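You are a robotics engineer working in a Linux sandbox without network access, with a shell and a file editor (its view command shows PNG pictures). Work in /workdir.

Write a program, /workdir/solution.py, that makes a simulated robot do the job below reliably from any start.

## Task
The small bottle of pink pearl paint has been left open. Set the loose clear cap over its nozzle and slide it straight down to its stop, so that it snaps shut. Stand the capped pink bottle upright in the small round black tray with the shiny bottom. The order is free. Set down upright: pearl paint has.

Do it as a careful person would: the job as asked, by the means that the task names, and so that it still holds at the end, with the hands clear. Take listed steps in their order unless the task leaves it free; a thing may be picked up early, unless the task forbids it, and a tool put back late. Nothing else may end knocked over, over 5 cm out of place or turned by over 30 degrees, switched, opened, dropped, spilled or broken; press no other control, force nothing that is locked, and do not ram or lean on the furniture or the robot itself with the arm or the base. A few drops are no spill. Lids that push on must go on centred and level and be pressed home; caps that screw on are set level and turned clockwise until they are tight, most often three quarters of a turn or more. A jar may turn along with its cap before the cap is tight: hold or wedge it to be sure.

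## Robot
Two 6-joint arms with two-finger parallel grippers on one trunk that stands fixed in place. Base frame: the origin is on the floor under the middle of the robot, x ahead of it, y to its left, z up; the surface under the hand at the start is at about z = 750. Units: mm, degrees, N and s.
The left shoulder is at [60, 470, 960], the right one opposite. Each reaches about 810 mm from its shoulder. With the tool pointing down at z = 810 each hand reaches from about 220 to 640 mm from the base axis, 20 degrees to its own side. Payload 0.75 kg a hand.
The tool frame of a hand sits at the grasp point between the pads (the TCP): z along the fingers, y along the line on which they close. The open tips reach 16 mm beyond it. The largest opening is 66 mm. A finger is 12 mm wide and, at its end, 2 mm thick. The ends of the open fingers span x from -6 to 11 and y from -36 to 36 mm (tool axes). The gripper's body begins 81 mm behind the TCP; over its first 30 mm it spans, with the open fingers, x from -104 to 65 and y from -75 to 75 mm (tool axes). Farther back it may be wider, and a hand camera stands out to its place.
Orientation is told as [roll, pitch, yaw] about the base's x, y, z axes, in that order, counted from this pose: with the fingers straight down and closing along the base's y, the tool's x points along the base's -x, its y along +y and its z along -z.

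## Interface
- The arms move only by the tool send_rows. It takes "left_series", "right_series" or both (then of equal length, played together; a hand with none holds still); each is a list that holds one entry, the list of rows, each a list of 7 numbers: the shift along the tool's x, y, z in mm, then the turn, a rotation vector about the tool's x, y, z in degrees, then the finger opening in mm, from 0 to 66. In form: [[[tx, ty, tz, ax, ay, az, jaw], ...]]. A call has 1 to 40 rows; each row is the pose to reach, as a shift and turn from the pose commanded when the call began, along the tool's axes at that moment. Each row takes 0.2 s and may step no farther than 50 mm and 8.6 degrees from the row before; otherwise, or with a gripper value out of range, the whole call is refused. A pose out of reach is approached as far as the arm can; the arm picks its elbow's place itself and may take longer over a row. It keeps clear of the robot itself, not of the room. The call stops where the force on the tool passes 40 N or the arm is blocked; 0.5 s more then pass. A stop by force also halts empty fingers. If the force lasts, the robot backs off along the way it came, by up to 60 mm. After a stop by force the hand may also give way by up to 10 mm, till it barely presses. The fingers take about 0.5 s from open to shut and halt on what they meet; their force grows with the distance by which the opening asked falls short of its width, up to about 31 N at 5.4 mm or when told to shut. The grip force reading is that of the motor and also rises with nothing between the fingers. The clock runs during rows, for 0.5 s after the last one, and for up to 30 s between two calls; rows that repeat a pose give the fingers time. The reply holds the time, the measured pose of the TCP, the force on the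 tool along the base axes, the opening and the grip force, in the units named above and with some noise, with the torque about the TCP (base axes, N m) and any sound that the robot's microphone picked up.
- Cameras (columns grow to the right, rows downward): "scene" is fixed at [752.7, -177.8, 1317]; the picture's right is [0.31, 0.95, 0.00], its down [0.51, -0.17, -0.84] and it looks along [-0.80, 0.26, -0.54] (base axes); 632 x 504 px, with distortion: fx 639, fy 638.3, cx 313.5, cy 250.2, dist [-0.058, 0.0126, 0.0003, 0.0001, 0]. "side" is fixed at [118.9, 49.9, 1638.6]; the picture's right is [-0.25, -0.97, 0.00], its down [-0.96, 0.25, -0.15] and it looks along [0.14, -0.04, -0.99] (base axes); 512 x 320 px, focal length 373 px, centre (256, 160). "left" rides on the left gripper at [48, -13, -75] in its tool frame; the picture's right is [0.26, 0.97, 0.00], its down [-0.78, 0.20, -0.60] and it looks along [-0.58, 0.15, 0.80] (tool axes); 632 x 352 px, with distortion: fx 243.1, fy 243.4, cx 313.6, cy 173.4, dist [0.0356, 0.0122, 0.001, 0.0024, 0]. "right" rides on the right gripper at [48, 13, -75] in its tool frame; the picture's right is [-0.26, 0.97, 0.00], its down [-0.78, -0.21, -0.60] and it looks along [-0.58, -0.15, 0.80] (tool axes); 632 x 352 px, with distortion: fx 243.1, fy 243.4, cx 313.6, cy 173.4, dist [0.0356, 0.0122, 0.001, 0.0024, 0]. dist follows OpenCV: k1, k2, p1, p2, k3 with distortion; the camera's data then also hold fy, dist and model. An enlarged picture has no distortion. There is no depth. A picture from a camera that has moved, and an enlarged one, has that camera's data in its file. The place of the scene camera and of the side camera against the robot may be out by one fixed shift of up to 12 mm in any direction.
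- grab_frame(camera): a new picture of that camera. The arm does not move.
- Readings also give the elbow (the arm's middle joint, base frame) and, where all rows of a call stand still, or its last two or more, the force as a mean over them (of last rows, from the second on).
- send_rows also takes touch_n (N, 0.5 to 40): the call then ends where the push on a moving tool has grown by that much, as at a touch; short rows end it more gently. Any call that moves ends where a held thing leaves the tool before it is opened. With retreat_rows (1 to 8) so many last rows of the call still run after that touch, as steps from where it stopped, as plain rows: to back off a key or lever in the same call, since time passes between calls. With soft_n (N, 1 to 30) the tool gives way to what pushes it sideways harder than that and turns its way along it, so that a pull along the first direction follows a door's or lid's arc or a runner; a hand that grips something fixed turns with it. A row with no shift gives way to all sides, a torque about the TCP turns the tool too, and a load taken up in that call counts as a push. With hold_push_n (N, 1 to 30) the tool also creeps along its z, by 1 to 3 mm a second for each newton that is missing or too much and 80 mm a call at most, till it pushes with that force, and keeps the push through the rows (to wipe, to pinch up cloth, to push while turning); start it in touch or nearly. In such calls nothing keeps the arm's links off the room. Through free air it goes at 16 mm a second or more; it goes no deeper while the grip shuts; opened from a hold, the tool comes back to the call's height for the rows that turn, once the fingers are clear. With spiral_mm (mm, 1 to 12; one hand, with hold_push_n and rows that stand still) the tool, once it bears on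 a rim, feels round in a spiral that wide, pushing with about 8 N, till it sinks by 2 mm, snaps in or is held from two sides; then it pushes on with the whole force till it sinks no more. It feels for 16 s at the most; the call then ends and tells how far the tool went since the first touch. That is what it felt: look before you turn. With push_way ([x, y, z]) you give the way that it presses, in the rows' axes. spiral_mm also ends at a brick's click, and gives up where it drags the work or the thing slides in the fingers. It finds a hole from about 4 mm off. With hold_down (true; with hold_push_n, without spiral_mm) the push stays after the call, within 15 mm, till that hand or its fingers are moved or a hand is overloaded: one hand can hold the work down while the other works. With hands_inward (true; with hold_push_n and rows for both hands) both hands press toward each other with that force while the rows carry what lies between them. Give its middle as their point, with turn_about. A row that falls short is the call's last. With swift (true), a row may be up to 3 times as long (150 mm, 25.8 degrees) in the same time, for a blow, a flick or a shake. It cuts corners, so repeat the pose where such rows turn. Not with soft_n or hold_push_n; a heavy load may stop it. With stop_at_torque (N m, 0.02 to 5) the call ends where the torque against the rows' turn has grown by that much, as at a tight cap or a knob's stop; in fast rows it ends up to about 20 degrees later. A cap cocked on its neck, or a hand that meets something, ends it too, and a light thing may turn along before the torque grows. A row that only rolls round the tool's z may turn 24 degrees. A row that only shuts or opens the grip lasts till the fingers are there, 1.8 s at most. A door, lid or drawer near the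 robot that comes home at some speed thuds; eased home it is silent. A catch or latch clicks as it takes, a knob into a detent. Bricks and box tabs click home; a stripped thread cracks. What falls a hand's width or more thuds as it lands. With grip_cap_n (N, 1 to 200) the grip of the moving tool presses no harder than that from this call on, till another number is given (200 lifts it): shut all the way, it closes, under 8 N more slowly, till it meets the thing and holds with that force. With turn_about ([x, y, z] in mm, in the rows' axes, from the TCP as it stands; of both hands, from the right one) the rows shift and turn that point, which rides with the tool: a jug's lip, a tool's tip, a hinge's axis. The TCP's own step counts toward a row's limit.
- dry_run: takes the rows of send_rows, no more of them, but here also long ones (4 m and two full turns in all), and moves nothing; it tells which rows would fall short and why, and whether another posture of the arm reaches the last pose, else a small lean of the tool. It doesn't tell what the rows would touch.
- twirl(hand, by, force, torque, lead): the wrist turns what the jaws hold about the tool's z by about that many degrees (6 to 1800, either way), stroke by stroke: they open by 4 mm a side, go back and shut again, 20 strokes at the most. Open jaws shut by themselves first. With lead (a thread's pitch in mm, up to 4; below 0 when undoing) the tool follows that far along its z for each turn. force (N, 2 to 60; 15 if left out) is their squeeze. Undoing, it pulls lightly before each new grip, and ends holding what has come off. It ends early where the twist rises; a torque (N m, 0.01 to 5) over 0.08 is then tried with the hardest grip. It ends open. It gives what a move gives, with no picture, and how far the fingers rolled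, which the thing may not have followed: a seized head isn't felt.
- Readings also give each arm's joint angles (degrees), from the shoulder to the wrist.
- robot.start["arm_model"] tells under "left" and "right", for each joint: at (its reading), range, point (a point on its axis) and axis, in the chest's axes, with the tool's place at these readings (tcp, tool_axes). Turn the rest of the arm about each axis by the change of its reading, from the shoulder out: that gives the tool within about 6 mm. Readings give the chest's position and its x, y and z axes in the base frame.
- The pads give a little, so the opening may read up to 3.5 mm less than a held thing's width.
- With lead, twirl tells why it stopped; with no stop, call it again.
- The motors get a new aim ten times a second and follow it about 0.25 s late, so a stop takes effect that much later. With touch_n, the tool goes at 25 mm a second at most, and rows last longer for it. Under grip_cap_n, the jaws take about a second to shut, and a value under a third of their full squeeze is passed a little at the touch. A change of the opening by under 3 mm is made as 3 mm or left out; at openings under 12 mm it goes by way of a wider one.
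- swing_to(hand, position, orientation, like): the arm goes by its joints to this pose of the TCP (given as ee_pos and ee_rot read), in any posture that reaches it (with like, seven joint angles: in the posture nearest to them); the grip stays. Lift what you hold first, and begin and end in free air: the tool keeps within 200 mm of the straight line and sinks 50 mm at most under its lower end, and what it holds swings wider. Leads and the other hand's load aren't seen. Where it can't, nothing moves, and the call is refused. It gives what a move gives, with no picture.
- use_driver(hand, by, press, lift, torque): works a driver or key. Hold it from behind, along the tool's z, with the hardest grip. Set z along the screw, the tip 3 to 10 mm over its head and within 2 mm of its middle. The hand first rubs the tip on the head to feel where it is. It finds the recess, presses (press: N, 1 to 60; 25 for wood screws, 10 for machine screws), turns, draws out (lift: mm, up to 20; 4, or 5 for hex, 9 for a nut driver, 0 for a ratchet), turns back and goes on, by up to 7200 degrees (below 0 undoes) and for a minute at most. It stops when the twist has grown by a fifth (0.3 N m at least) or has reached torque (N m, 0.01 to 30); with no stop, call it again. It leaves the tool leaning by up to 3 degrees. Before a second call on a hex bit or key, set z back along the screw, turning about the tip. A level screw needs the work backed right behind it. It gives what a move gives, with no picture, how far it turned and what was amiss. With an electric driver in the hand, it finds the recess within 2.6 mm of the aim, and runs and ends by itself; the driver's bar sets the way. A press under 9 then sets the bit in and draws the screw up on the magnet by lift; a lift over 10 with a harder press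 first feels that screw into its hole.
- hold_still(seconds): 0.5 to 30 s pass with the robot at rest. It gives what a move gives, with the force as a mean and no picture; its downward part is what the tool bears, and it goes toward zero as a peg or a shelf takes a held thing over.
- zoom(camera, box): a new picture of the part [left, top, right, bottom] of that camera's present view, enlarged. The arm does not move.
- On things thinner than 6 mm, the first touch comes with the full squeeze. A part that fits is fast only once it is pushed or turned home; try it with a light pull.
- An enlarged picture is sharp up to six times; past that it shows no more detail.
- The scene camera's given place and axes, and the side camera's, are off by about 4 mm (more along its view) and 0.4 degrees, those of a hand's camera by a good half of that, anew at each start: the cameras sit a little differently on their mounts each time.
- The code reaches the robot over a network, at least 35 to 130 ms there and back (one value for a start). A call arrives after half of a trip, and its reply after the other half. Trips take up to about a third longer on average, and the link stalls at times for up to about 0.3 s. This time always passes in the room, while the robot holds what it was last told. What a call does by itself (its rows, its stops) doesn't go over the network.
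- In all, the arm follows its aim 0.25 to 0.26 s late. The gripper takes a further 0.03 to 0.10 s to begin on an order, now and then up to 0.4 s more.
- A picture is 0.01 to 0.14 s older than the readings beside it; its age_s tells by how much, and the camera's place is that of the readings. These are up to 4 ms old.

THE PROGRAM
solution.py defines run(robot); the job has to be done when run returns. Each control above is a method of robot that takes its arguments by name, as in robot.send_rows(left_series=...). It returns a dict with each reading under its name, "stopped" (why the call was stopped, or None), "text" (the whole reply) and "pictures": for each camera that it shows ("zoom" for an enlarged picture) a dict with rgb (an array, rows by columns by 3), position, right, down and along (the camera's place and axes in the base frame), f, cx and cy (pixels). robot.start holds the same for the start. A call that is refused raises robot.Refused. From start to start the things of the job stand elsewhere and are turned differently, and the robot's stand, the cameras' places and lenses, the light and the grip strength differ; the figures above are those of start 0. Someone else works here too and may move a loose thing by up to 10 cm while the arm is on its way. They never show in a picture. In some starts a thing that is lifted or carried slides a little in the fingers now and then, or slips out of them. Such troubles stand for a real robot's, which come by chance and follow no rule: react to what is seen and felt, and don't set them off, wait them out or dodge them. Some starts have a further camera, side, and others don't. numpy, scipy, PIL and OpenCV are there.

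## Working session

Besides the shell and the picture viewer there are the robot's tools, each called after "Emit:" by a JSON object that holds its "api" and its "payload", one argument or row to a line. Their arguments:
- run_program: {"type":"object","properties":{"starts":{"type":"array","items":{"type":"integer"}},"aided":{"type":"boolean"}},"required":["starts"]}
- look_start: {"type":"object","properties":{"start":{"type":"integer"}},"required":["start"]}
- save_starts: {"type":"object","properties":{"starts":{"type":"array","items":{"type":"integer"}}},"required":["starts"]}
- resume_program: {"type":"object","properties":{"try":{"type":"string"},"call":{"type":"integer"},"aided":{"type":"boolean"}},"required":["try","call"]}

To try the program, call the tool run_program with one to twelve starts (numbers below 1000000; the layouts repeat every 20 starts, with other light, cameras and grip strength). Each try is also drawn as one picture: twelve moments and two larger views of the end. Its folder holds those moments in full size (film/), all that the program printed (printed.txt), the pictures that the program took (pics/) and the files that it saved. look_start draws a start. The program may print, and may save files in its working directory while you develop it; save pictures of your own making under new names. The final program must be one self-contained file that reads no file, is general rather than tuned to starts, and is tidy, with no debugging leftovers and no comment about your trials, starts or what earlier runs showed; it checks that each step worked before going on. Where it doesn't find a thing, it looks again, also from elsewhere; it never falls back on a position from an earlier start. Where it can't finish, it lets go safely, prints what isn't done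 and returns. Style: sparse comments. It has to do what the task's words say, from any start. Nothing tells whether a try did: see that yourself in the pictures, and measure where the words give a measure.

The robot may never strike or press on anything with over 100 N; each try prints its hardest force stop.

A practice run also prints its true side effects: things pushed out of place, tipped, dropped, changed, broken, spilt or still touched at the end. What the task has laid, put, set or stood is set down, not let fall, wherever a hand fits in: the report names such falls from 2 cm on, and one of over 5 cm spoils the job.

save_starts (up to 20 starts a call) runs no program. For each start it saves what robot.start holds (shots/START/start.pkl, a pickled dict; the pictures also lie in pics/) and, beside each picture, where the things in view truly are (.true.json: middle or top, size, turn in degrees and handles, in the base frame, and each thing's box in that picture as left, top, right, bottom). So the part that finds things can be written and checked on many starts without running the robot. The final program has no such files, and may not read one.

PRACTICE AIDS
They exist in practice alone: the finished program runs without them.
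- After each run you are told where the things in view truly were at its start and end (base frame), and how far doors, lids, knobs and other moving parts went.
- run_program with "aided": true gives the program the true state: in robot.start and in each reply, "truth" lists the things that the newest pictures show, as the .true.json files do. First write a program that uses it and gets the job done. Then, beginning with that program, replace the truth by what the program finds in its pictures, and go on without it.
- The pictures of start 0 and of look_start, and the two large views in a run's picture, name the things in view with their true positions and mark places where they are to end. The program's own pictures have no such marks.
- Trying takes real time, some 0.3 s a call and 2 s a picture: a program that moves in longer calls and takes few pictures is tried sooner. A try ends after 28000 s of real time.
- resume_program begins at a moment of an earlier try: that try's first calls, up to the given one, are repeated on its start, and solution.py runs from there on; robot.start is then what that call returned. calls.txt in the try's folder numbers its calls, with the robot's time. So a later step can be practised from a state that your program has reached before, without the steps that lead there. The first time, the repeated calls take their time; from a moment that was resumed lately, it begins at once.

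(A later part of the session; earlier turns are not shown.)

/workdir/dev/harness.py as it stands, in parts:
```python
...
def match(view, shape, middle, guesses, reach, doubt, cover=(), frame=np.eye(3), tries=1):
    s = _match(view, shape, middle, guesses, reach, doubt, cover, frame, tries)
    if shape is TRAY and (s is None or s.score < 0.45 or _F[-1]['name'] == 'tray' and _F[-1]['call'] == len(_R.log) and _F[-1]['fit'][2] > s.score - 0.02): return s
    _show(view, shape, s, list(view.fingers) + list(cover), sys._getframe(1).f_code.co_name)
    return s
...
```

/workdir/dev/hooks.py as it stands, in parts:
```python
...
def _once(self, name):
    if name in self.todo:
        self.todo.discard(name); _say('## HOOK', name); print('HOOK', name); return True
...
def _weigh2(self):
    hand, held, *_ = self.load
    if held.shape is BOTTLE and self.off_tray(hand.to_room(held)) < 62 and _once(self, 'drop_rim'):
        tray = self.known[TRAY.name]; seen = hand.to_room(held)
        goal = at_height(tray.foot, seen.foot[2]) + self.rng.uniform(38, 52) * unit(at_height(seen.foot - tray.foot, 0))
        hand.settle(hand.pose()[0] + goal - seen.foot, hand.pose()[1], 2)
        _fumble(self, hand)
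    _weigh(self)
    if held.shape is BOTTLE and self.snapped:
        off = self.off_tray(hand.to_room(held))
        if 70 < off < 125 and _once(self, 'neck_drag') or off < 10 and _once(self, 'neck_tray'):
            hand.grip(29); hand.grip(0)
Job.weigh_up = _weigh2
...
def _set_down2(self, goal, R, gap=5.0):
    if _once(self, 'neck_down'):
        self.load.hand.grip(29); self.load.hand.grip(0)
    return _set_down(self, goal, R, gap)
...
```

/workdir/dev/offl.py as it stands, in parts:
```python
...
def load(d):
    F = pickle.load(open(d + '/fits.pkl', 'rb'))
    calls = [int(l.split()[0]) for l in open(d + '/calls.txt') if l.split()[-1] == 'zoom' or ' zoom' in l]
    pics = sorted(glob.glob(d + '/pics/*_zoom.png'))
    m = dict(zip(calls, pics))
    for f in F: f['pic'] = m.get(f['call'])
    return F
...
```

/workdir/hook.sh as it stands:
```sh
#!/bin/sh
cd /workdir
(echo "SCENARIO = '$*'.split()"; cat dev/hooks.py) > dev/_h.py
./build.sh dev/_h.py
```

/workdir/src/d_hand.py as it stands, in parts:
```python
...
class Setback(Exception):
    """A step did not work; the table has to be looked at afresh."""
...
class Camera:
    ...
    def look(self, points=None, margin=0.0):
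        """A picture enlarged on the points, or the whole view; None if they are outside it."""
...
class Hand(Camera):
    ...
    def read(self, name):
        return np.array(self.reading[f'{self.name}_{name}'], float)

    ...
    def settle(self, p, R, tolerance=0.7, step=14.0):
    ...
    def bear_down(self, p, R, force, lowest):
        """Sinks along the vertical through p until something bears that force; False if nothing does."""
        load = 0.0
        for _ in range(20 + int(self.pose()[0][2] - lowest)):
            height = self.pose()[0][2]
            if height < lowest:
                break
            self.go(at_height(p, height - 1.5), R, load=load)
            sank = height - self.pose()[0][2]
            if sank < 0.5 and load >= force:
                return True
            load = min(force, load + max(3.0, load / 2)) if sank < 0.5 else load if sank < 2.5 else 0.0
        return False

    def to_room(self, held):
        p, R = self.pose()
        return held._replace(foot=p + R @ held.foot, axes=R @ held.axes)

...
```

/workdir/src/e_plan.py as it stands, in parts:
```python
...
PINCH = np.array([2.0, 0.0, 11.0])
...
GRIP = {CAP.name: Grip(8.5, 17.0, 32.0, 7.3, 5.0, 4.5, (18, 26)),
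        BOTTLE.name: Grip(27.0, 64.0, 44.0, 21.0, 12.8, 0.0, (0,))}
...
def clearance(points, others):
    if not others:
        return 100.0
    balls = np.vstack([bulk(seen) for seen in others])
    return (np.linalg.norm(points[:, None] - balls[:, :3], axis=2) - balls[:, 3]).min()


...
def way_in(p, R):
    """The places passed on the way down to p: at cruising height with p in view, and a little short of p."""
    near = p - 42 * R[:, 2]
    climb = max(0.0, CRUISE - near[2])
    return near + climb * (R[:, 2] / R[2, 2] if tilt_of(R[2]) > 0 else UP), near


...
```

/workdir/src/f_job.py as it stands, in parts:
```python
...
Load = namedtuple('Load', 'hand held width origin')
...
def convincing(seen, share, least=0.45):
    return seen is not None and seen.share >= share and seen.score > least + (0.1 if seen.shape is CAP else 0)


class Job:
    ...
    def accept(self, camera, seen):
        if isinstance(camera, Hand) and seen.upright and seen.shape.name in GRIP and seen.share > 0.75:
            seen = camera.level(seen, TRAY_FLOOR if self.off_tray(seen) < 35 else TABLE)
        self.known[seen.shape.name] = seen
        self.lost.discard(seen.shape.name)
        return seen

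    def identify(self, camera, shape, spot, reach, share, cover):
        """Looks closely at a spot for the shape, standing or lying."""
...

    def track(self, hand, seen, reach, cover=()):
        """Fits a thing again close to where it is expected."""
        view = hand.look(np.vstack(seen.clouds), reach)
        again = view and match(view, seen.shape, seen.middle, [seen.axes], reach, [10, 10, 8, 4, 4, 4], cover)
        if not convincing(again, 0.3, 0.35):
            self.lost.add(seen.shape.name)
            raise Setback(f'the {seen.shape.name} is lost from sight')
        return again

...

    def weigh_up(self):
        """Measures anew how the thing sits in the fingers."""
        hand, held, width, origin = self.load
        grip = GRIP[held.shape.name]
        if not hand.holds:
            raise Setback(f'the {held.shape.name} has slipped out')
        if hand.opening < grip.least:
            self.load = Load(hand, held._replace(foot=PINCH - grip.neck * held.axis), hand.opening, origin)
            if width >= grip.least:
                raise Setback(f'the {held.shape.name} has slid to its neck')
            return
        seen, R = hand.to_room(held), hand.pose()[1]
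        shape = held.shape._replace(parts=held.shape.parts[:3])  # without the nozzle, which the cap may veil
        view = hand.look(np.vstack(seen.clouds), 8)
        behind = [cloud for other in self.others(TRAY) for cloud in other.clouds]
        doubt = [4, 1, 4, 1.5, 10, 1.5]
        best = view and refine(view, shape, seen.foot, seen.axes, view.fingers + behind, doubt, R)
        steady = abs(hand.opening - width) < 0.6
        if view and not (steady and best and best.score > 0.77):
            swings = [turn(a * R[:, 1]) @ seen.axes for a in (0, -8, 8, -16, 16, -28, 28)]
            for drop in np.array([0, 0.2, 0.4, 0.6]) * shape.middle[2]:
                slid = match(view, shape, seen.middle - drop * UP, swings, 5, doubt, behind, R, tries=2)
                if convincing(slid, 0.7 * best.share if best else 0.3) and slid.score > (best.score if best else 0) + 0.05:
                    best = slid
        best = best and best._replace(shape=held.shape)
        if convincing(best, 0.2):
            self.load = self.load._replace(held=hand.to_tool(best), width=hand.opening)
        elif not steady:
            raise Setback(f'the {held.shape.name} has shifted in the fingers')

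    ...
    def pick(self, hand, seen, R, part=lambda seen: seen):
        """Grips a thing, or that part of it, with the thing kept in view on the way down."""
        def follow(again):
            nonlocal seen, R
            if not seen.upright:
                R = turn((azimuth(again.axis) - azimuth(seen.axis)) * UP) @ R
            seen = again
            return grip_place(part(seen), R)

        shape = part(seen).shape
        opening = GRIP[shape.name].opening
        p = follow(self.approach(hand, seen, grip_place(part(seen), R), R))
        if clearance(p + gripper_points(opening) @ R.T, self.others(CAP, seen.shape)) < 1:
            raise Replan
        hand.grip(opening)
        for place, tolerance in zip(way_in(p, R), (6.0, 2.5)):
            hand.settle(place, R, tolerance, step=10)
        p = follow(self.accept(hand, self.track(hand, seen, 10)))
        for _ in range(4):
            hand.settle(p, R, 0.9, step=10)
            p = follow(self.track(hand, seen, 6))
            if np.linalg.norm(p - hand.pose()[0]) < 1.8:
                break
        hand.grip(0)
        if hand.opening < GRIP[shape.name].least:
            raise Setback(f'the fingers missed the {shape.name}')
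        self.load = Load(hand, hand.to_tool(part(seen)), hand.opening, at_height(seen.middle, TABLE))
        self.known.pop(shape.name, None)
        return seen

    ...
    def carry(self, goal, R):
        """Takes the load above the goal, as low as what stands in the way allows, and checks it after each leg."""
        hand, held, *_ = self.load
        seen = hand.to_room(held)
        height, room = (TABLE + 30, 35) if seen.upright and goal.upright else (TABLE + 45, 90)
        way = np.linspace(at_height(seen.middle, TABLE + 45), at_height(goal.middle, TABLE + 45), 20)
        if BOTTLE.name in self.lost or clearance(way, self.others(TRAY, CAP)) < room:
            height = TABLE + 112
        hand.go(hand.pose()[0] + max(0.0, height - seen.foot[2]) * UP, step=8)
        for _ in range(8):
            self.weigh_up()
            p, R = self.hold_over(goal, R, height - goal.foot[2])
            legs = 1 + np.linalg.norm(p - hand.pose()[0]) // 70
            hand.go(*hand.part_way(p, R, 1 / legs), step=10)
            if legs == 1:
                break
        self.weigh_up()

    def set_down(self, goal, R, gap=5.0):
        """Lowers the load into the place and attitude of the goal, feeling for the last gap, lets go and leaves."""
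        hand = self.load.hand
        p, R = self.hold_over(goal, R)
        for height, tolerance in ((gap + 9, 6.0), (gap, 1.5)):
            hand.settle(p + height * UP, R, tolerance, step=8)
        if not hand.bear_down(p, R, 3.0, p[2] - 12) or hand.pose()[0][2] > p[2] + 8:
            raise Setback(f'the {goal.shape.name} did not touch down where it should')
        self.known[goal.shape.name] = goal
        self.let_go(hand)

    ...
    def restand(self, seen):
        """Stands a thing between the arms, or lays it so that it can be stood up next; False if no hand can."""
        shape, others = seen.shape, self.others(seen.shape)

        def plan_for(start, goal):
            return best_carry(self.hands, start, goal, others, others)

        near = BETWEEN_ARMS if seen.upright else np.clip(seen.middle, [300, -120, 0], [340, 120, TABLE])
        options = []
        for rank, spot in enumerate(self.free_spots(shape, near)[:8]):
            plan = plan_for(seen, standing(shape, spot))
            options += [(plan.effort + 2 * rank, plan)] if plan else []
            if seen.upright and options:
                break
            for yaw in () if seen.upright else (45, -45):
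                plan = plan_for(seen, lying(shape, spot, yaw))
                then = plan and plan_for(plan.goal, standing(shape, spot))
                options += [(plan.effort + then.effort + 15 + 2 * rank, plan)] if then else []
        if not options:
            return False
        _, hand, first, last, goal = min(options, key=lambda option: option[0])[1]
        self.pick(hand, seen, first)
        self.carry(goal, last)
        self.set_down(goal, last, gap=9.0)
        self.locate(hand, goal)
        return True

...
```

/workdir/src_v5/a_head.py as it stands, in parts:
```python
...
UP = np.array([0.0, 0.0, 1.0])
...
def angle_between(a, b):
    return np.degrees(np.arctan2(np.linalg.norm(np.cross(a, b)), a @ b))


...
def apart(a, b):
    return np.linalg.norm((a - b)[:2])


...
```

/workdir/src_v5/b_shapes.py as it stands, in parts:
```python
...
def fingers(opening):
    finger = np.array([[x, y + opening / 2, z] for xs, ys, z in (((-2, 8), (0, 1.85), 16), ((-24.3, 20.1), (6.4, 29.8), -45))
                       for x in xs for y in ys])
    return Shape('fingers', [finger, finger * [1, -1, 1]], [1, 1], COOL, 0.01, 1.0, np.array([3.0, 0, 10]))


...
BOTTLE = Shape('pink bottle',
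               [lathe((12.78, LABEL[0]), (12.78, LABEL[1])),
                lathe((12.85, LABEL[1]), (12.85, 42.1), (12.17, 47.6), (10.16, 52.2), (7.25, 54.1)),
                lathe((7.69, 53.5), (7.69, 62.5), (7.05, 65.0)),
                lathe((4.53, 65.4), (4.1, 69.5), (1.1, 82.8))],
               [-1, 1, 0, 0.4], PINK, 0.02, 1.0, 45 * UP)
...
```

```bash
cd /workdir && python3 - <<'E'
def sub(f, a, b):
    s = open(f).read(); assert s.count(a) == 1, (f, a, s.count(a)); open(f, 'w').write(s.replace(a, b))
d, e, f = 'src/d_hand.py', 'src/e_plan.py', 'src/f_job.py'
sub(d, "            if height < lowest:\n", "            if height < lowest or not self.holds:\n")
sub(d, "Sinks along the vertical through p until something bears that force; False if nothing does.",
       "Sinks along the vertical through p until the held thing bears that force; False if it never does.")
sub(f, '''    def weigh_up(self):
        """Measures anew how the thing sits in the fingers."""
        hand, held, width, origin = self.load
        grip = GRIP[held.shape.name]
        if not hand.holds:
            raise Setback(f'the {held.shape.name} has slipped out')
        if hand.opening < grip.least:
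            self.load = Load(hand, held._replace(foot=PINCH - grip.neck * held.axis), hand.opening, origin)
            if width >= grip.least:
                raise Setback(f'the {held.shape.name} has slid to its neck')
            return
''', '''    def hangs_by_neck(self):
        """Tells it from the opening; it is a setback when this first shows, or when the fingers are empty."""
        hand, held, width, origin = self.load
        grip = GRIP[held.shape.name]
        if not hand.holds:
            raise Setback(f'the {held.shape.name} has slipped out')
        if hand.opening < grip.least:
            self.load = Load(hand, held._replace(foot=PINCH - grip.neck * held.axis), hand.opening, origin)
            if width >= grip.least:
                raise Setback(f'the {held.shape.name} has slid to its neck')
        return hand.opening < grip.least

    def weigh_up(self):
        """Measures anew how the thing sits in the fingers."""
        if self.hangs_by_neck():
            return
        hand, held, width, _ = self.load
''')
sub(f, """            hand.settle(p + height * UP, R, tolerance, step=8)
""", """            self.hangs_by_neck()
            hand.settle(p + height * UP, R, tolerance, step=8)
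""")
sub(f, """        self.weigh_up()
        seen = hand.to_room(self.load.held)
        shape, others = seen.shape, self.others(seen.shape)
        if hand.opening < GRIP[shape.name].least and clearance(""", """        slid = self.hangs_by_neck()
        seen = hand.to_room(self.load.held)
        shape, others = seen.shape, self.others(seen.shape)
        if slid and clearance(""")
sub(f, """[1]
        self.pick(hand, seen, first)
""", """[1]
        if seen.upright and apart(goal.foot, seen.foot) < 12:
            return False
        self.pick(hand, seen, first)
""")
sub(f, "; False if no hand can.", "; False if that cannot help.")
s = open('dev/hooks.py').read()
s = s.replace("    if _once(self, 'neck_down'):", "    if goal.shape is BOTTLE and goal.upright and _once(self, 'neck_down'):")
s = s.replace("hand.grip(29); hand.grip(0)", "hand.grip(27.2); hand.grip(0)")
open('dev/hooks.py', 'w').write(s)
E
./hook.sh neck_drag neck_down moved_bottle2
```

```text
1486 solution.py
```

Emit:
{"api": "run_program", "payload": {
  "starts": [133,138,139,140],
  "aided": true
}}

```text
start 133: the program ran to its end; ended at 231 s after 175 calls; force stops 0; side effects: none; picture: runs/032_start133/film.png
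truly, at the start (base frame, mm): pearl paint bottle middle [265.0, 7.0, 791.0], turned 105.0 degrees; paint tray top [317.0, 139.0, 752.0], turned 75.0 degrees; pearl paint cap middle [320.0, -70.0, 760.0], turned -90.0 degrees; chiffon rosette middle [416.0, -170.0, 755.0]; chiffon rosette middle [408.0, -231.0, 755.0]; pearl paint cap middle [360.0, 300.0, 826.0], turned -90.0 degrees; paint tray middle [317.0, 139.0, 756.0], turned 75.0 degrees; pearl paint bottle middle [360.0, 300.0, 791.0], turned -90.0 degrees; sealed kraft envelope middle [559.0, -11.0, 750.0], turned -92.0 degrees; sunflower card middle [558.0, 1.0, 751.0], turned -92.0 degrees; glitter glue cap middle [625.0, -205.0, 826.0], turned -102.0 degrees; old card front middle [505.0, -315.0, 750.0], turned -94.0 degrees; coloured pencil middle [578.0, -221.0, 753.0], turned -168.0 degrees; glitter glue bottle middle [625.0, -205.0, 791.0], turned -102.0 degrees; right trim rosette middle [583.0, 75.0, 762.0]; middle trim rosette middle [571.0, 113.0, 761.0]
truly, at the end (base frame, mm): pearl paint bottle middle [319.0, 149.0, 793.0], turned 147.0 degrees; paint tray top [321.0, 149.0, 752.0], turned 73.0 degrees; pearl paint cap middle [360.0, 300.0, 826.0], turned -90.0 degrees; pearl paint bottle middle [360.0, 300.0, 791.0], turned -90.0 degrees; pearl paint cap middle [319.0, 149.0, 827.0], turned -72.0 degrees; chiffon ribbon middle [412.0, -498.0, 750.0], its own corners [[384.0, -386.0, 750.0], [384.0, -608.0, 751.0], [434.0, -611.0, 750.0], [434.0, -388.0, 750.0]], 100% lying open; paper pad middle [464.0, 346.0, 752.0], turned -110.0 degrees; chiffon rosette middle [408.0, -231.0, 755.0]; card kit pack middle [512.0, 371.0, 756.0], turned -110.0 degrees; punch lever middle [518.0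, 525.0, 806.0], turned to -0.0 degrees (shut 0.0, open 20.0); old card front middle [505.0, -315.0, 750.0], turned -94.0 degrees; punch ram middle [515.0, 525.0, 786.0], slid to -0.0 (shut 0.0, open 16.0); paint tray middle [321.0, 149.0, 756.0], turned 73.0 degrees; chiffon rosette middle [416.0, -170.0, 755.0]; circle punch middle [485.0, 505.0, 775.0], turned -90.0 degrees; cream rosette middle [586.0, 373.0, 767.0]
truly, parts that move: punch lever turns from 0 (shut) to 20 (open) degrees: -0 at the start, -0 to -0 on the way, -0 at the end; punch ram slides from 0 (shut) to 16 (open) mm: -0 at the start, -0 to -0 on the way, -0 at the end; front flap turns from 0 (shut) to 175 (open) degrees: -0 at the start, -0 to -0 on the way, -0 at the end
HOOK moved_bottle2
HOOK neck_drag
Setback: the pink bottle has slid to its neck.
HOOK neck_down
Setback: the pink bottle has slid to its neck.
The pink bottle stands capped in the tray.

start 138: the program ran to its end; ended at 810 s after 354 calls; force stops 0; side effects: paint pink tipped; picture: runs/032_start138/film.png
truly, at the start (base frame, mm): pearl paint bottle middle [375.0, -101.0, 791.0], turned 126.0 degrees; paint tray top [353.0, 93.0, 752.0], turned 69.0 degrees; pearl paint cap middle [410.0, 200.0, 826.0], turned -90.0 degrees; paint tray middle [353.0, 93.0, 756.0], turned 69.0 degrees; pearl paint bottle middle [410.0, 200.0, 791.0], turned -90.0 degrees; chiffon rosette middle [466.0, -270.0, 755.0]; chiffon rosette middle [458.0, -331.0, 755.0]; pearl paint cap middle [370.0, -170.0, 760.0], turned -90.0 degrees; glitter glue cap middle [675.0, -305.0, 826.0], turned -102.0 degrees; paper pad middle [514.0, 246.0, 752.0], turned -110.0 degrees; old card front middle [555.0, -415.0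, 750.0], turned -94.0 degrees; left trim rosette middle [611.0, 49.0, 760.0]; coloured pencil middle [628.0, -321.0, 753.0], turned -168.0 degrees; middle trim rosette middle [621.0, 13.0, 761.0]; glitter glue bottle middle [675.0, -305.0, 791.0], turned -102.0 degrees; right trim rosette middle [633.0, -25.0, 762.0]
truly, at the end (base frame, mm): pearl paint bottle middle [335.0, -25.0, 763.0], turned 169.0 degrees; paint tray top [353.0, 93.0, 752.0], turned 69.0 degrees; pearl paint cap middle [410.0, 200.0, 826.0], turned -90.0 degrees; chiffon rosette middle [458.0, -331.0, 755.0]; pearl paint bottle middle [410.0, 200.0, 791.0], turned -90.0 degrees; chiffon rosette middle [466.0, -270.0, 755.0]; punch lever middle [568.0, 425.0, 806.0], turned to -0.0 degrees (shut 0.0, open 20.0); card strip middle [505.0, 515.0, 750.0], turned -86.0 degrees; paper pad middle [514.0, 246.0, 752.0], turned -110.0 degrees; circle punch middle [535.0, 405.0, 775.0], turned -90.0 degrees; old card front middle [555.0, -415.0, 750.0], turned -94.0 degrees; chiffon ribbon middle [462.0, -598.0, 750.0], its own corners [[434.0, -486.0, 750.0], [434.0, -708.0, 751.0], [484.0, -711.0, 750.0], [484.0, -488.0, 750.0]], 100% lying open; card kit pack middle [562.0, 271.0, 756.0], turned -110.0 degrees; paint tray middle [353.0, 93.0, 756.0], turned 69.0 degrees; pearl paint cap middle [329.0, -58.0, 763.0], turned 169.0 degrees; coloured pencil middle [628.0, -321.0, 753.0], turned -168.0 degrees
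truly, parts that move: punch lever turns from 0 (shut) to 20 (open) degrees: -0 at the start, -0 to -0 on the way, -0 at the end; front flap turns from 0 (shut) to 175 (open) degrees: -0 at the start, -0 to -0 on the way, -0 at the end; punch ram slides from 0 (shut) to 16 (open) mm: -0 at the start, -0 to -0 on the way, -0 at the end
HOOK moved_bottle2
HOOK neck_drag
Setback: the pink bottle has slipped out.
Setback: the pink bottle is lost from sight.
Setback: the pink bottle is lost from sight.
Setback: the pink bottle is lost from sight.
Setback: the pink bottle is lost from sight.
Setback: the pink bottle is lost from sight.
Setback: the pink bottle is lost from sight.
Setback: the pink bottle is lost from sight.
Setback: the pink bottle is lost from sight.
Setback: a place is beyond the reach of the left arm.
Setback: the left hand is held up on its way down.
Not done: the pink bottle is not standing in the tray.

start 139: the program ran to its end; ended at 576 s after 316 calls; force stops 0; side effects: none; picture: runs/032_start139/film.png
truly, at the start (base frame, mm): pearl paint bottle middle [374.0, -112.0, 791.0], turned 122.0 degrees; paint tray top [336.0, 69.0, 752.0], turned 15.0 degrees; pearl paint cap middle [410.0, 200.0, 826.0], turned -90.0 degrees; paint tray middle [336.0, 69.0, 756.0], turned 15.0 degrees; chiffon rosette middle [458.0, -331.0, 755.0]; chiffon rosette middle [466.0, -270.0, 755.0]; pearl paint cap middle [370.0, -170.0, 760.0], turned -90.0 degrees; pearl paint bottle middle [410.0, 200.0, 791.0], turned -90.0 degrees; old card front middle [555.0, -415.0, 750.0], turned -94.0 degrees; left trim rosette middle [611.0, 49.0, 760.0]; glitter glue cap middle [675.0, -305.0, 826.0], turned -102.0 degrees; middle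 trim rosette middle [621.0, 13.0, 761.0]; coloured pencil middle [628.0, -321.0, 753.0], turned -168.0 degrees; paper pad middle [514.0, 246.0, 752.0], turned -110.0 degrees; right trim rosette middle [633.0, -25.0, 762.0]; sunflower card middle [608.0, -99.0, 751.0], turned -92.0 degrees
truly, at the end (base frame, mm): pearl paint bottle middle [336.0, 67.0, 793.0], turned -67.0 degrees; paint tray top [336.0, 69.0, 752.0], turned 14.0 degrees; pearl paint cap middle [410.0, 200.0, 826.0], turned -90.0 degrees; chiffon rosette middle [458.0, -331.0, 755.0]; pearl paint bottle middle [410.0, 200.0, 791.0], turned -90.0 degrees; chiffon rosette middle [466.0, -270.0, 755.0]; punch lever middle [568.0, 425.0, 806.0], turned to -0.0 degrees (shut 0.0, open 20.0); punch ram middle [565.0, 425.0, 786.0], slid to -0.0 (shut 0.0, open 16.0); card strip middle [505.0, 515.0, 750.0], turned -86.0 degrees; paper pad middle [514.0, 246.0, 752.0], turned -110.0 degrees; circle punch middle [535.0, 405.0, 775.0], turned -90.0 degrees; pearl paint cap middle [336.0, 67.0, 827.0], turned 38.0 degrees; old card front middle [555.0, -415.0, 750.0], turned -94.0 degrees; chiffon ribbon middle [462.0, -598.0, 750.0], its own corners [[434.0, -486.0, 750.0], [434.0, -708.0, 751.0], [484.0, -711.0, 750.0], [484.0, -488.0, 750.0]], 100% lying open; card kit pack middle [562.0, 271.0, 756.0], turned -110.0 degrees; paint tray middle [336.0, 69.0, 756.0], turned 14.0 degrees
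truly, parts that move: punch lever turns from 0 (shut) to 20 (open) degrees: -0 at the start, -0 to -0 on the way, -0 at the end; punch ram slides from 0 (shut) to 16 (open) mm: -0 at the start, -0 to -0 on the way, -0 at the end; front flap turns from 0 (shut) to 175 (open) degrees: -0 at the start, -0 to -0 on the way, -0 at the end
HOOK moved_bottle2
HOOK neck_down
Setback: the pink bottle has slipped out.
HOOK neck_drag
Setback: the pink bottle has slipped out.
The pink bottle stands capped in the tray.

start 140: the program ran to its end; ended at 231 s after 164 calls; force stops 0; side effects: none; picture: runs/032_start140/film.png
truly, at the start (base frame, mm): pearl paint bottle middle [239.0, -11.0, 791.0], turned -10.0 degrees; paint tray top [258.0, 97.0, 752.0], turned -97.0 degrees; chiffon rosette middle [408.0, -231.0, 755.0]; chiffon rosette middle [416.0, -170.0, 755.0]; glitter glue cap middle [625.0, -205.0, 826.0], turned -102.0 degrees; old card front middle [505.0, -315.0, 750.0], turned -94.0 degrees; pearl paint cap middle [320.0, -70.0, 760.0], turned -90.0 degrees; coloured pencil middle [578.0, -221.0, 753.0], turned -168.0 degrees; glitter glue bottle middle [625.0, -205.0, 791.0], turned -102.0 degrees; paint tray middle [258.0, 97.0, 756.0], turned -97.0 degrees; pearl paint cap middle [360.0, 300.0, 826.0], turned -90.0 degrees; glitter glue cap middle [688.0, -225.0, 826.0], turned -102.0 degrees; glitter glue cap middle [700.0, -285.0, 826.0], turned -102.0 degrees; glitter glue bottle middle [688.0, -225.0, 791.0], turned -102.0 degrees; sealed kraft envelope middle [559.0, -11.0, 750.0], turned -92.0 degrees; pearl paint bottle middle [360.0, 300.0, 791.0], turned -90.0 degrees
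truly, at the end (base frame, mm): pearl paint bottle middle [263.0, 97.0, 793.0], turned 20.0 degrees; paint tray top [258.0, 101.0, 752.0], turned -96.0 degrees; pearl paint cap middle [360.0, 300.0, 826.0], turned -90.0 degrees; pearl paint bottle middle [360.0, 300.0, 791.0], turned -90.0 degrees; paper pad middle [464.0, 346.0, 752.0], turned -110.0 degrees; chiffon ribbon middle [412.0, -498.0, 750.0], its own corners [[384.0, -386.0, 750.0], [384.0, -608.0, 751.0], [434.0, -611.0, 750.0], [434.0, -388.0, 750.0]], 100% lying open; chiffon rosette middle [408.0, -231.0, 755.0]; card kit pack middle [512.0, 371.0, 756.0], turned -110.0 degrees; punch lever middle [518.0, 525.0, 806.0], turned to -0.0 degrees (shut 0.0, open 20.0); old card front middle [505.0, -315.0, 750.0], turned -94.0 degrees; pearl paint cap middle [263.0, 97.0, 827.0], turned 39.0 degrees; chiffon rosette middle [416.0, -170.0, 755.0]; circle punch middle [485.0, 505.0, 775.0], turned -90.0 degrees; crumpled paper scrap middle [469.0, -600.0, 761.0]; cream rosette middle [586.0, 373.0, 767.0]; card blank middle [570.0, -435.0, 750.0], turned -87.0 degrees
truly, parts that move: punch lever turns from 0 (shut) to 20 (open) degrees: -0 at the start, -0 to -0 on the way, -0 at the end; front flap turns from 0 (shut) to 175 (open) degrees: -0 at the start, -0 to -0 on the way, -0 at the end
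HOOK moved_bottle2
HOOK neck_drag
Setback: the pink bottle has slid to its neck.
HOOK neck_down
Setback: the pink bottle has slid to its neck.
The pink bottle stands capped in the tray.
```

```bash
cd /workdir && sed -n '/HOOK neck_drag/,$p' runs/032_start138/log.txt | grep -vE "weigh_up|>> (rearr|cap_b|let_go|free_h|recover|restand)|load |kept|identify 0.[0-3]|like|!! (rest|rearr)" | sed -E 's/tray \[.*//; s/ F \[[^]]*\]//' | cut -c1-130 | head -44
```

```text
 137.5 103 ## HOOK neck_drag
 140.8 105 shut 0.0
 143.0 106 go r [343.3 104.7 815.3] err [-1.1 -0.6 -2.5] jaw 0.0  
 143.0 106 !! carry Setback the pink bottle has slipped out
 143.0 106 !! deliver Setback the pink bottle has slipped out
 149.8 110 >> survey cap [341. -62. 763.] bottle [344. -28. 763.] 
 154.3 111 go r [ 255.8 -140.1 1001.3] err [ 0.8 -0.1  1.3] jaw 30.0  
 158.4 114 go r [ 344.4 -139.4 1000.1] err [-0.6  0.6  0.1] jaw 65.9  
 158.4 116   fit 40 pink bottle identify 0.68 1.00 foot [348.7  25.8 771.1] axis [ -4.6 -57.1  -2.2]
 158.4 116 >> pick cap [341. -62. 763.] bottle [344. -28. 763.] 
 196.3 117 go r [ 336.2 -138.9  892.1] err [0.7 0.1 4.1] jaw 65.9  
 196.3 119   fit 42 pink bottle identify 0.42 0.97 foot [320.3 -24.9 753.5] axis [ 2.9 56.7 -8. ]
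 196.3 121   fit 44 pink bottle identify 0.60 0.22 foot [322.9  15.4 751.6] axis [ -3.  -57.2   0.9]
 196.3 123   fit 46 pink bottle identify 0.73 1.00 foot [363.4  10.3 770.6] axis [ -6.9 -56.9  -0.7]
 200.9 125 go r [ 343.7 -153.4  890.6] err [0.3 0.2 2.6] jaw 44.0  
 204.4 126 go r [356.4 -55.2 806.7] err [1.  0.5 0.9] jaw 44.0  
 204.4 127   fit 48 pink bottle track 0.14 1.00 foot [351.6   8.6 778.2] axis [ -5.  -57.    3.3]
 204.4 127 !! pick Setback the pink bottle is lost from sight
 210.9 131 >> survey cap [341. -62. 763.] bottle [344. -28. 763.] 
 215.4 132 go r [ 255.9 -139.7 1000.6] err [0.9 0.3 0.6] jaw 64.0  
 219.3 135 go r [ 344.4 -139.8 1000.3] err [-0.6  0.2  0.3] jaw 64.0  
 219.3 137   fit 49 pink bottle identify 0.67 1.00 foot [348.8  25.9 771.3] axis [ -4.6 -57.1  -2.2]
 219.3 137 >> pick cap [341. -62. 763.] bottle [344. -28. 763.] 
 257.0 138 go r [ 335.8 -139.1  891. ] err [ 0.2 -0.5  3. ] jaw 64.0  
 257.0 142   fit 53 pink bottle identify 0.62 0.24 foot [322.9  14.1 753. ] axis [ -3.  -57.2   1.1]
 257.0 144   fit 55 pink bottle identify 0.74 1.00 foot [362.9  10.5 769.8] axis [ -7.  -56.9  -0.8]
 261.7 146 go r [ 342.5 -154.7  889.2] err [-0.2 -0.3  1.2] jaw 44.0  
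 265.3 147 go r [355.5 -54.9 805.5] err [0.6 0.6 0.6] jaw 44.0  
 265.3 148   fit 57 pink bottle track 0.14 1.00 foot [350.8  12.1 776.6] axis [ -4.1 -57.1   2.5]
 265.3 148 !! pick Setback the pink bottle is lost from sight
 271.9 152 >> survey cap [341. -62. 763.] bottle [344. -28. 763.] 
 276.5 153 go r [ 255.3 -140.2 1000.7] err [ 0.3 -0.2  0.7] jaw 64.0  
 280.4 156 go r [ 345.  -140.3  999.4] err [ 0.  -0.3 -0.6] jaw 64.0  
 280.4 158   fit 58 pink bottle identify 0.67 1.00 foot [348.6  25.4 771.5] axis [ -4.5 -57.1  -2.1]
 280.4 158 >> pick cap [341. -62. 763.] bottle [344. -28. 763.] 
 318.1 159 go r [ 336.2 -137.9  888.1] err [0.6 0.5 0.1] jaw 64.0  
 318.1 161   fit 61 pink bottle identify 0.43 0.75 foot [323.1 -61.8 728.5] axis [-2.9  6.7 56.8]
 318.1 163   fit 62 pink bottle identify 0.63 0.34 foot [323.4  13.8 753.4] axis [ -3.  -57.2   1.1]
 318.1 165   fit 64 pink bottle identify 0.73 1.00 foot [363.4  10.2 770.7] axis [ -6.9 -56.9  -0.7]
 322.7 167 go r [ 343.9 -152.9  888.7] err [0.4 0.2 0.7] jaw 44.0  
 326.2 168 go r [356.5 -54.3 806.3] err [1.1 1.3 0.4] jaw 44.0  
 326.2 169   fit 66 pink bottle track 0.14 1.00 foot [352.3   9.6 777.1] axis [ -5.6 -56.9   4.1]
 326.2 169 !! pick Setback the pink bottle is lost from sight
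 332.7 173 >> survey cap [341. -62. 763.] bottle [344. -28. 763.] 
```

```bash
cd /workdir && grep -B12 "held up" runs/032_start138/log.txt | head -13 | sed -E 's/tray \[.*//; s/dq \[.*//' | cut -c1-140; python3 - <<'E'
def sub(f, a, b):
    s = open(f).read(); assert s.count(a) == 1, (f, a, s.count(a)); open(f, 'w').write(s.replace(a, b))
f = 'src/f_job.py'
sub(f, """        for place, tolerance in zip(way_in(p, R), (6.0, 2.5)):
            hand.settle(place, R, tolerance, step=10)
        p = follow(self.accept(hand, self.track(hand, seen, 10)))
""", """        hand.settle(way_in(p, R)[0], R, 6.0, step=10)
        for _ in range(3):
            hand.settle(way_in(p, R)[1], R, 2.5, step=10)
            before, p = p, follow(self.accept(hand, self.track(hand, seen, 10, wider=40)))
            if apart(p, before) < 10:
                break
""")
sub(f, '''    def track(self, hand, seen, reach, cover=()):
        """Fits a thing again close to where it is expected."""
        view = hand.look(np.vstack(seen.clouds), reach)
        again = view and match(view, seen.shape, seen.middle, [seen.axes], reach, [10, 10, 8, 4, 4, 4], cover)
        if not convincing(again, 0.3, 0.35):
''', '''    def track(self, hand, seen, reach, cover=(), wider=0):
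        """Fits a thing again close to where it is expected, or failing that within the wider reach."""
        view = hand.look(np.vstack(seen.clouds), reach)
        again = view and match(view, seen.shape, seen.middle, [seen.axes], reach, [10, 10, 8, 4, 4, 4], cover)
        if wider and not convincing(again, 0.3):
            again = self.identify(hand, seen.shape, seen.middle, wider, 0.3, cover) or again
        if not convincing(again, 0.3, 0.35) or angle_between(again.axis, seen.axis) > 25:
''')
E
./hook.sh neck_drag moved_bottle2
```

```text
 746.5 336 go l [341.6 -24.3 768.3] err [-0.5  0.3  1.5] F [-2.2  4.8 10.6] jaw 23.2 load 3.0 
 754.6 340 >> rearrange cap [329. -58. 763.] bottle [335. -25. 763.] 
 754.6 340 >> restand cap [329. -58. 763.] bottle [335. -25. 763.] 
 754.6 340 >> pick cap [329. -58. 763.] bottle [335. -25. 763.] 
 791.2 341 go l [351.5  -5.2 886.3] err [-0.4  0.8 -1.7] F [-14.5  20.9  -2.7] jaw 43.3  
 793.8 344   fit 136 pink bottle identify 0.66 1.00 foot [346.2  14.3 749.6] axis [-10.7 -56.1   4.2]
 793.8 344   fit 137 pink bottle identify 0.35 1.00 foot [341.8 -23.7 718.4] axis [-4.6 -1.5 57.1]
 797.4 346 go l [343.8  -0.1 886.9] err [ 0.3 -0.1 -1.1] F [ 16.1 -23.8  -0.8] jaw 44.0  
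 800.1 347 go l [341.9  -7.5 804. ] err [ 0.1  1.1 -0.5] F [ 1.1 -2.5  5.8] jaw 44.0  
 800.1 348   fit 138 pink bottle track 0.52 1.00 foot [348.9  10.  745.7] axis [-11.8 -55.8   5.7]
 802.1 349 go l [344.5 -15.6 767.3] err [1.3 1.5 7.8] F [-15.   29.   16.1] jaw 44.9  
 803.5 350 go l [344.4 -15.9 767.3] err None F [-0.3 -0.6  0.2] jaw 44.0 load 0.0 
 803.5 350 !! pick Setback the left hand is held up on its way down
1491 solution.py
```

Emit:
{"api": "run_program", "payload": {
  "starts": [138,141,142,143],
  "aided": true
}}

```text
start 138: the program ran to its end; ended at 153 s after 116 calls; force stops 0; side effects: none; picture: runs/033_start138/film.png
truly, at the start (base frame, mm): pearl paint bottle middle [375.0, -101.0, 791.0], turned 126.0 degrees; paint tray top [353.0, 93.0, 752.0], turned 69.0 degrees; pearl paint cap middle [410.0, 200.0, 826.0], turned -90.0 degrees; paint tray middle [353.0, 93.0, 756.0], turned 69.0 degrees; pearl paint bottle middle [410.0, 200.0, 791.0], turned -90.0 degrees; chiffon rosette middle [466.0, -270.0, 755.0]; chiffon rosette middle [458.0, -331.0, 755.0]; pearl paint cap middle [370.0, -170.0, 760.0], turned -90.0 degrees; glitter glue cap middle [675.0, -305.0, 826.0], turned -102.0 degrees; paper pad middle [514.0, 246.0, 752.0], turned -110.0 degrees; old card front middle [555.0, -415.0, 750.0], turned -94.0 degrees; left trim rosette middle [611.0, 49.0, 760.0]; coloured pencil middle [628.0, -321.0, 753.0], turned -168.0 degrees; middle trim rosette middle [621.0, 13.0, 761.0]; glitter glue bottle middle [675.0, -305.0, 791.0], turned -102.0 degrees; right trim rosette middle [633.0, -25.0, 762.0]
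truly, at the end (base frame, mm): pearl paint bottle middle [354.0, 97.0, 793.0], turned 81.0 degrees; paint tray top [353.0, 93.0, 752.0], turned 69.0 degrees; pearl paint cap middle [410.0, 200.0, 826.0], turned -90.0 degrees; chiffon rosette middle [458.0, -331.0, 755.0]; pearl paint bottle middle [410.0, 200.0, 791.0], turned -90.0 degrees; chiffon rosette middle [466.0, -270.0, 755.0]; punch lever middle [568.0, 425.0, 806.0], turned to -0.0 degrees (shut 0.0, open 20.0); pearl paint cap middle [354.0, 97.0, 827.0], turned -165.0 degrees; card strip middle [505.0, 515.0, 750.0], turned -86.0 degrees; paper pad middle [514.0, 246.0, 752.0], turned -110.0 degrees; circle punch middle [535.0, 405.0, 775.0], turned -90.0 degrees; old card front middle [555.0, -415.0, 750.0], turned -94.0 degrees; chiffon ribbon middle [462.0, -598.0, 750.0], its own corners [[434.0, -486.0, 750.0], [434.0, -708.0, 751.0], [484.0, -711.0, 750.0], [484.0, -488.0, 750.0]], 100% lying open; card kit pack middle [562.0, 271.0, 756.0], turned -110.0 degrees; paint tray middle [353.0, 93.0, 756.0], turned 69.0 degrees; coloured pencil middle [628.0, -321.0, 753.0], turned -168.0 degrees
truly, parts that move: punch lever turns from 0 (shut) to 20 (open) degrees: -0 at the start, -0 to -0 on the way, -0 at the end; front flap turns from 0 (shut) to 175 (open) degrees: -0 at the start, -0 to -0 on the way, -0 at the end; punch ram slides from 0 (shut) to 16 (open) mm: -0 at the start, -0 to -0 on the way, -0 at the end
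HOOK moved_bottle2
The pink bottle stands capped in the tray.

start 141: the program ran to its end; ended at 227 s after 177 calls; force stops 0; side effects: none; picture: runs/033_start141/film.png
truly, at the start (base frame, mm): pearl paint bottle middle [315.0, 58.0, 791.0], turned -3.0 degrees; paint tray top [411.0, 186.0, 752.0], turned -91.0 degrees; pearl paint cap middle [460.0, 300.0, 826.0], turned -90.0 degrees; paint tray middle [411.0, 186.0, 756.0], turned -91.0 degrees; pearl paint bottle middle [460.0, 300.0, 791.0], turned -90.0 degrees; pearl paint cap middle [420.0, -70.0, 760.0], turned -90.0 degrees; chiffon rosette middle [517.0, -170.0, 755.0]; chiffon rosette middle [508.0, -231.0, 755.0]; paper pad middle [564.0, 346.0, 752.0], turned -109.0 degrees; card kit pack middle [612.0, 371.0, 756.0], turned -109.0 degrees; left trim rosette middle [661.0, 149.0, 760.0]; middle trim rosette middle [671.0, 113.0, 761.0]; sealed kraft envelope middle [659.0, -11.0, 750.0], turned -92.0 degrees; sunflower card middle [658.0, 1.0, 751.0], turned -92.0 degrees; right trim rosette middle [683.0, 76.0, 762.0]; cream rosette middle [686.0, 373.0, 767.0]
truly, at the end (base frame, mm): pearl paint bottle middle [416.0, 191.0, 793.0], turned 51.0 degrees; paint tray top [415.0, 192.0, 752.0], turned -87.0 degrees; pearl paint cap middle [460.0, 300.0, 826.0], turned -90.0 degrees; pearl paint cap middle [416.0, 191.0, 827.0], turned -18.0 degrees; pearl paint bottle middle [460.0, 300.0, 791.0], turned -90.0 degrees; paint tray middle [415.0, 192.0, 756.0], turned -87.0 degrees; chiffon ribbon middle [512.0, -498.0, 750.0], its own corners [[484.0, -386.0, 750.0], [484.0, -608.0, 751.0], [534.0, -610.0, 750.0], [534.0, -388.0, 750.0]], 100% lying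 open; chiffon rosette middle [508.0, -231.0, 755.0]; paper pad middle [564.0, 346.0, 752.0], turned -109.0 degrees; chiffon rosette middle [517.0, -170.0, 755.0]; card kit pack middle [612.0, 371.0, 756.0], turned -109.0 degrees; punch lever middle [618.0, 525.0, 806.0], turned to -0.0 degrees (shut 0.0, open 20.0); old card front middle [605.0, -315.0, 750.0], turned -94.0 degrees; punch ram middle [615.0, 525.0, 786.0], slid to -0.0 (shut 0.0, open 16.0); circle punch middle [585.0, 505.0, 775.0], turned -90.0 degrees; crumpled paper scrap middle [569.0, -600.0, 761.0]
truly, parts that move: punch lever turns from 0 (shut) to 20 (open) degrees: -0 at the start, -0 to -0 on the way, -0 at the end; punch ram slides from 0 (shut) to 16 (open) mm: -0 at the start, -0 to -0 on the way, -0 at the end; front flap turns from 0 (shut) to 175 (open) degrees: -0 at the start, -0 to -0 on the way, -0 at the end
HOOK moved_bottle2
HOOK neck_drag
Setback: the pink bottle has slid to its neck.
The pink bottle stands capped in the tray.

start 142: the program ran to its end; ended at 763 s after 280 calls; force stops 0; side effects: paint pink tipped; picture: runs/033_start142/film.png
truly, at the start (base frame, mm): pearl paint bottle middle [305.0, -38.0, 791.0], turned -54.0 degrees; paint tray top [286.0, 198.0, 752.0], turned 91.0 degrees; pearl paint cap middle [360.0, 250.0, 826.0], turned -90.0 degrees; chiffon rosette middle [416.0, -220.0, 755.0]; pearl paint cap middle [320.0, -120.0, 760.0], turned -90.0 degrees; pearl paint bottle middle [360.0, 250.0, 791.0], turned -90.0 degrees; paint tray middle [286.0, 198.0, 756.0], turned 91.0 degrees; chiffon rosette middle [408.0, -281.0, 755.0]; glitter glue cap middle [625.0, -255.0, 826.0], turned -102.0 degrees; sealed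 kraft envelope middle [559.0, -61.0, 750.0], turned -92.0 degrees; sunflower card middle [558.0, -49.0, 751.0], turned -92.0 degrees; paper pad middle [464.0, 296.0, 752.0], turned -110.0 degrees; left trim rosette middle [561.0, 99.0, 760.0]; coloured pencil middle [578.0, -271.0, 753.0], turned -168.0 degrees; glitter glue bottle middle [625.0, -255.0, 791.0], turned -102.0 degrees; old card front middle [505.0, -365.0, 750.0], turned -94.0 degrees
truly, at the end (base frame, mm): pearl paint bottle middle [295.0, 97.0, 763.0], turned -134.0 degrees; paint tray top [286.0, 198.0, 752.0], turned 91.0 degrees; pearl paint cap middle [360.0, 250.0, 826.0], turned -90.0 degrees; pearl paint bottle middle [360.0, 250.0, 791.0], turned -90.0 degrees; chiffon rosette middle [408.0, -281.0, 755.0]; punch lever middle [518.0, 475.0, 806.0], turned to -0.0 degrees (shut 0.0, open 20.0); paint tray middle [286.0, 198.0, 756.0], turned 91.0 degrees; paper pad middle [464.0, 296.0, 752.0], turned -110.0 degrees; chiffon rosette middle [416.0, -220.0, 755.0]; chiffon ribbon middle [412.0, -548.0, 750.0], its own corners [[384.0, -436.0, 750.0], [384.0, -658.0, 751.0], [434.0, -661.0, 750.0], [434.0, -438.0, 750.0]], 100% lying open; old card front middle [505.0, -365.0, 750.0], turned -94.0 degrees; card kit pack middle [512.0, 321.0, 756.0], turned -110.0 degrees; circle punch middle [485.0, 455.0, 775.0], turned -90.0 degrees; card strip middle [455.0, 565.0, 750.0], turned -86.0 degrees; cream rosette middle [586.0, 323.0, 767.0]; card blank middle [570.0, -485.0, 750.0], turned -87.0 degrees
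truly, parts that move: punch lever turns from 0 (shut) to 20 (open) degrees: -0 at the start, -0 to -0 on the way, -0 at the end; punch ram slides from 0 (shut) to 16 (open) mm: -0 at the start, -0 to -0 on the way, -0 at the end; front flap turns from 0 (shut) to 175 (open) degrees: -0 at the start, -0 to -0 on the way, -0 at the end
HOOK moved_bottle2
HOOK neck_drag
Setback: the pink bottle has slipped out.
Setback: a place is beyond the reach of the right arm.
Setback: a place is beyond the reach of the left arm.
Setback: a place is beyond the reach of the right arm.
Setback: a place is beyond the reach of the left arm.
Setback: a place is beyond the reach of the right arm.
Setback: a place is beyond the reach of the left arm.
Setback: a place is beyond the reach of the right arm.
Setback: a place is beyond the reach of the left arm.
Setback: a place is beyond the reach of the right arm.
Setback: a place is beyond the reach of the left arm.
Not done: the pink bottle is not standing in the tray.

start 143: the program ran to its end; ended at 218 s after 163 calls; force stops 0; side effects: none; picture: runs/033_start143/film.png
truly, at the start (base frame, mm): pearl paint bottle middle [385.0, -145.0, 791.0], turned -87.0 degrees; paint tray top [415.0, -29.0, 752.0], turned 179.0 degrees; paint tray middle [415.0, -29.0, 756.0], turned 179.0 degrees; pearl paint cap middle [460.0, 250.0, 826.0], turned -90.0 degrees; chiffon rosette middle [508.0, -281.0, 755.0]; pearl paint cap middle [420.0, -120.0, 760.0], turned -90.0 degrees; pearl paint bottle middle [460.0, 250.0, 791.0], turned -90.0 degrees; chiffon rosette middle [517.0, -220.0, 755.0]; old card front middle [605.0, -365.0, 750.0], turned -94.0 degrees
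truly, at the end (base frame, mm): pearl paint bottle middle [415.0, -25.0, 793.0], turned -41.0 degrees; paint tray top [415.0, -27.0, 752.0], turned 178.0 degrees; pearl paint cap middle [460.0, 250.0, 826.0], turned -90.0 degrees; pearl paint bottle middle [460.0, 250.0, 791.0], turned -90.0 degrees; chiffon rosette middle [508.0, -281.0, 755.0]; chiffon rosette middle [517.0, -220.0, 755.0]; chiffon ribbon middle [512.0, -548.0, 750.0], its own corners [[484.0, -436.0, 750.0], [484.0, -658.0, 751.0], [534.0, -660.0, 750.0], [534.0, -438.0, 750.0]], 100% lying open; paper pad middle [564.0, 296.0, 752.0], turned -109.0 degrees; punch lever middle [618.0, 475.0, 806.0], turned to -0.0 degrees (shut 0.0, open 20.0); punch ram middle [615.0, 475.0, 786.0], slid to -0.0 (shut 0.0, open 16.0); old card front middle [605.0, -365.0, 750.0], turned -94.0 degrees; card kit pack middle [612.0, 321.0, 756.0], turned -109.0 degrees; circle punch middle [585.0, 455.0, 775.0], turned -90.0 degrees; card strip middle [555.0, 565.0, 750.0], turned -86.0 degrees; pearl paint cap middle [415.0, -25.0, 827.0], turned 164.0 degrees; paint tray middle [415.0, -27.0, 756.0], turned 178.0 degrees
truly, parts that move: punch lever turns from 0 (shut) to 20 (open) degrees: -0 at the start, -0 to -0 on the way, -0 at the end; punch ram slides from 0 (shut) to 16 (open) mm: -0 at the start, -0 to -0 on the way, -0 at the end; front flap turns from 0 (shut) to 175 (open) degrees: -0 at the start, -0 to -0 on the way, -0 at the end
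HOOK moved_bottle2
HOOK neck_drag
Setback: the pink bottle has slid to its neck.
The pink bottle stands capped in the tray.
```

```bash
cd /workdir && sed -n '/HOOK neck_drag/,$p' runs/033_start142/log.txt | grep -vE "weigh_up|>> (rearr|cap_b|let_go|free_h|recover|restand)|load |kept|identify 0.[0-3]|like|!! (rest|rearr)" | sed -E 's/tray \[.*//; s/ F \[[^]]*\]//; s/cap \[[^]]*\]//' | cut -c1-130 | sed -n '5,40p'
```

```text
 148.2 112 !! deliver Setback the pink bottle has slipped out
 153.8 116 >> survey  bottle [243. 105. 763.] 
 158.2 117 go r [ 253.8 -138.7 1000. ] err [-1.2  1.3 -0. ] jaw 66.0  
 158.2 119   fit 58 pink bottle identify 0.42 0.35 foot [261.1  86.6 767.2] axis [-51.7  24.7   0.6]
 158.2 120   fit 60 pink bottle identify 0.46 1.00 foot [220.2 106.7 767.4] axis [ 51.6 -24.9  -1. ]
 161.4 121 go r [ 344.8 -139.7  999.3] err [-0.2  0.3 -0.7] jaw 66.0  
 164.2 124 go r [ 434.9 -139.8  999.2] err [-0.1  0.2 -0.8] jaw 66.0  
 171.6 129 go l [ 253.9  141.9 1000.1] err [-1.1  1.9  0.1] jaw 29.9  
 174.1 132   fit 68 pink bottle identify 0.68 0.89 foot [273.6  83.1 764.2] axis [-49.7  28.5  -1.2]
 174.1 132 >> pick  bottle [243. 105. 763.] 
 213.0 133 go l [246.2  98.6 886.6] err [-1.3  0.5 -1.4] jaw 66.0  
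 213.0 135   fit 70 pink bottle identify 0.61 1.00 foot [274.6  77.5 758. ] axis [-49.9  28.2   1.1]
 216.8 137 go l [247.1  93.3 887.9] err [-1.3  1.  -0.1] jaw 43.9  
 219.2 138 go l [248.4  91.9 811.8] err [ 0.  -0.4  0.3] jaw 43.9  
 219.2 139   fit 72 pink bottle track 0.62 1.00 foot [272.5  78.5 753.7] axis [-49.3  29.    2.7]
 221.3 140 go l [247.9  93.5 764.6] err [ 0.6  0.2 -1.3] jaw 43.9  
 222.7 141 go l [248.2  93.2 766.5] err [ 0.9 -0.1  0.6] jaw 43.9  
 224.2 142 go l [248.1  92.7 765.7] err [ 0.8 -0.6 -0.2] jaw 43.9  
 225.6 143 go l [246.9  92.4 767.6] err [-0.4 -0.9  1.7] jaw 43.9  
 227.1 144 go l [247.   94.2 764.8] err [-0.3  0.9 -1.1] jaw 43.9  
 227.1 145   fit 73 pink bottle track 0.58 1.00 foot [271.   80.  752.1] axis [-49.1  28.7   7.3]
 228.8 146 go l [246.   92.8 768.9] err [ 0.  -1.8  2.4] jaw 43.9  
 230.3 147 go l [247.   95.1 766.6] err [1.  0.5 0.1] jaw 43.9  
 231.7 148 go l [245.5  94.8 766.9] err [-0.5  0.2  0.4] jaw 43.9  
 231.7 149   fit 74 pink bottle track 0.60 1.00 foot [271.9  79.3 754. ] axis [-49.   29.    6.8]
 233.4 150 go l [247.4  93.2 769.4] err [ 0.4 -0.9  1.2] jaw 43.9  
 234.8 151 go l [247.4  95.  767.8] err [ 0.4  0.9 -0.4] jaw 43.9  
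 236.3 152 go l [246.6  94.7 767.8] err [-0.4  0.6 -0.4] jaw 43.9  
 236.3 153   fit 75 pink bottle track 0.61 1.00 foot [271.8  79.  753.5] axis [-48.8  29.1   7.1]
 238.1 154 shut 23.8
 238.1 154 >> carry  bottle [241. 103. 763.] 
 240.2 155 go l [245.6  94.5 810. ] err [-0.3  0.2  0.7] jaw 23.8  
 247.8 157 go l [286.4  98.8 808.1] err [ 0.3  0.4 -0. ] jaw 23.8  
 247.8 158 >> set_down  bottle [295.  96. 803.] 
 249.8 159 go l [287.3  98.2 795.6] err [-0.  -0.6  1.7] jaw 23.8  
 251.3 160 go l [288.1 100.4 784.7] err [ 0.8  1.6 -0.2] jaw 23.8  
```

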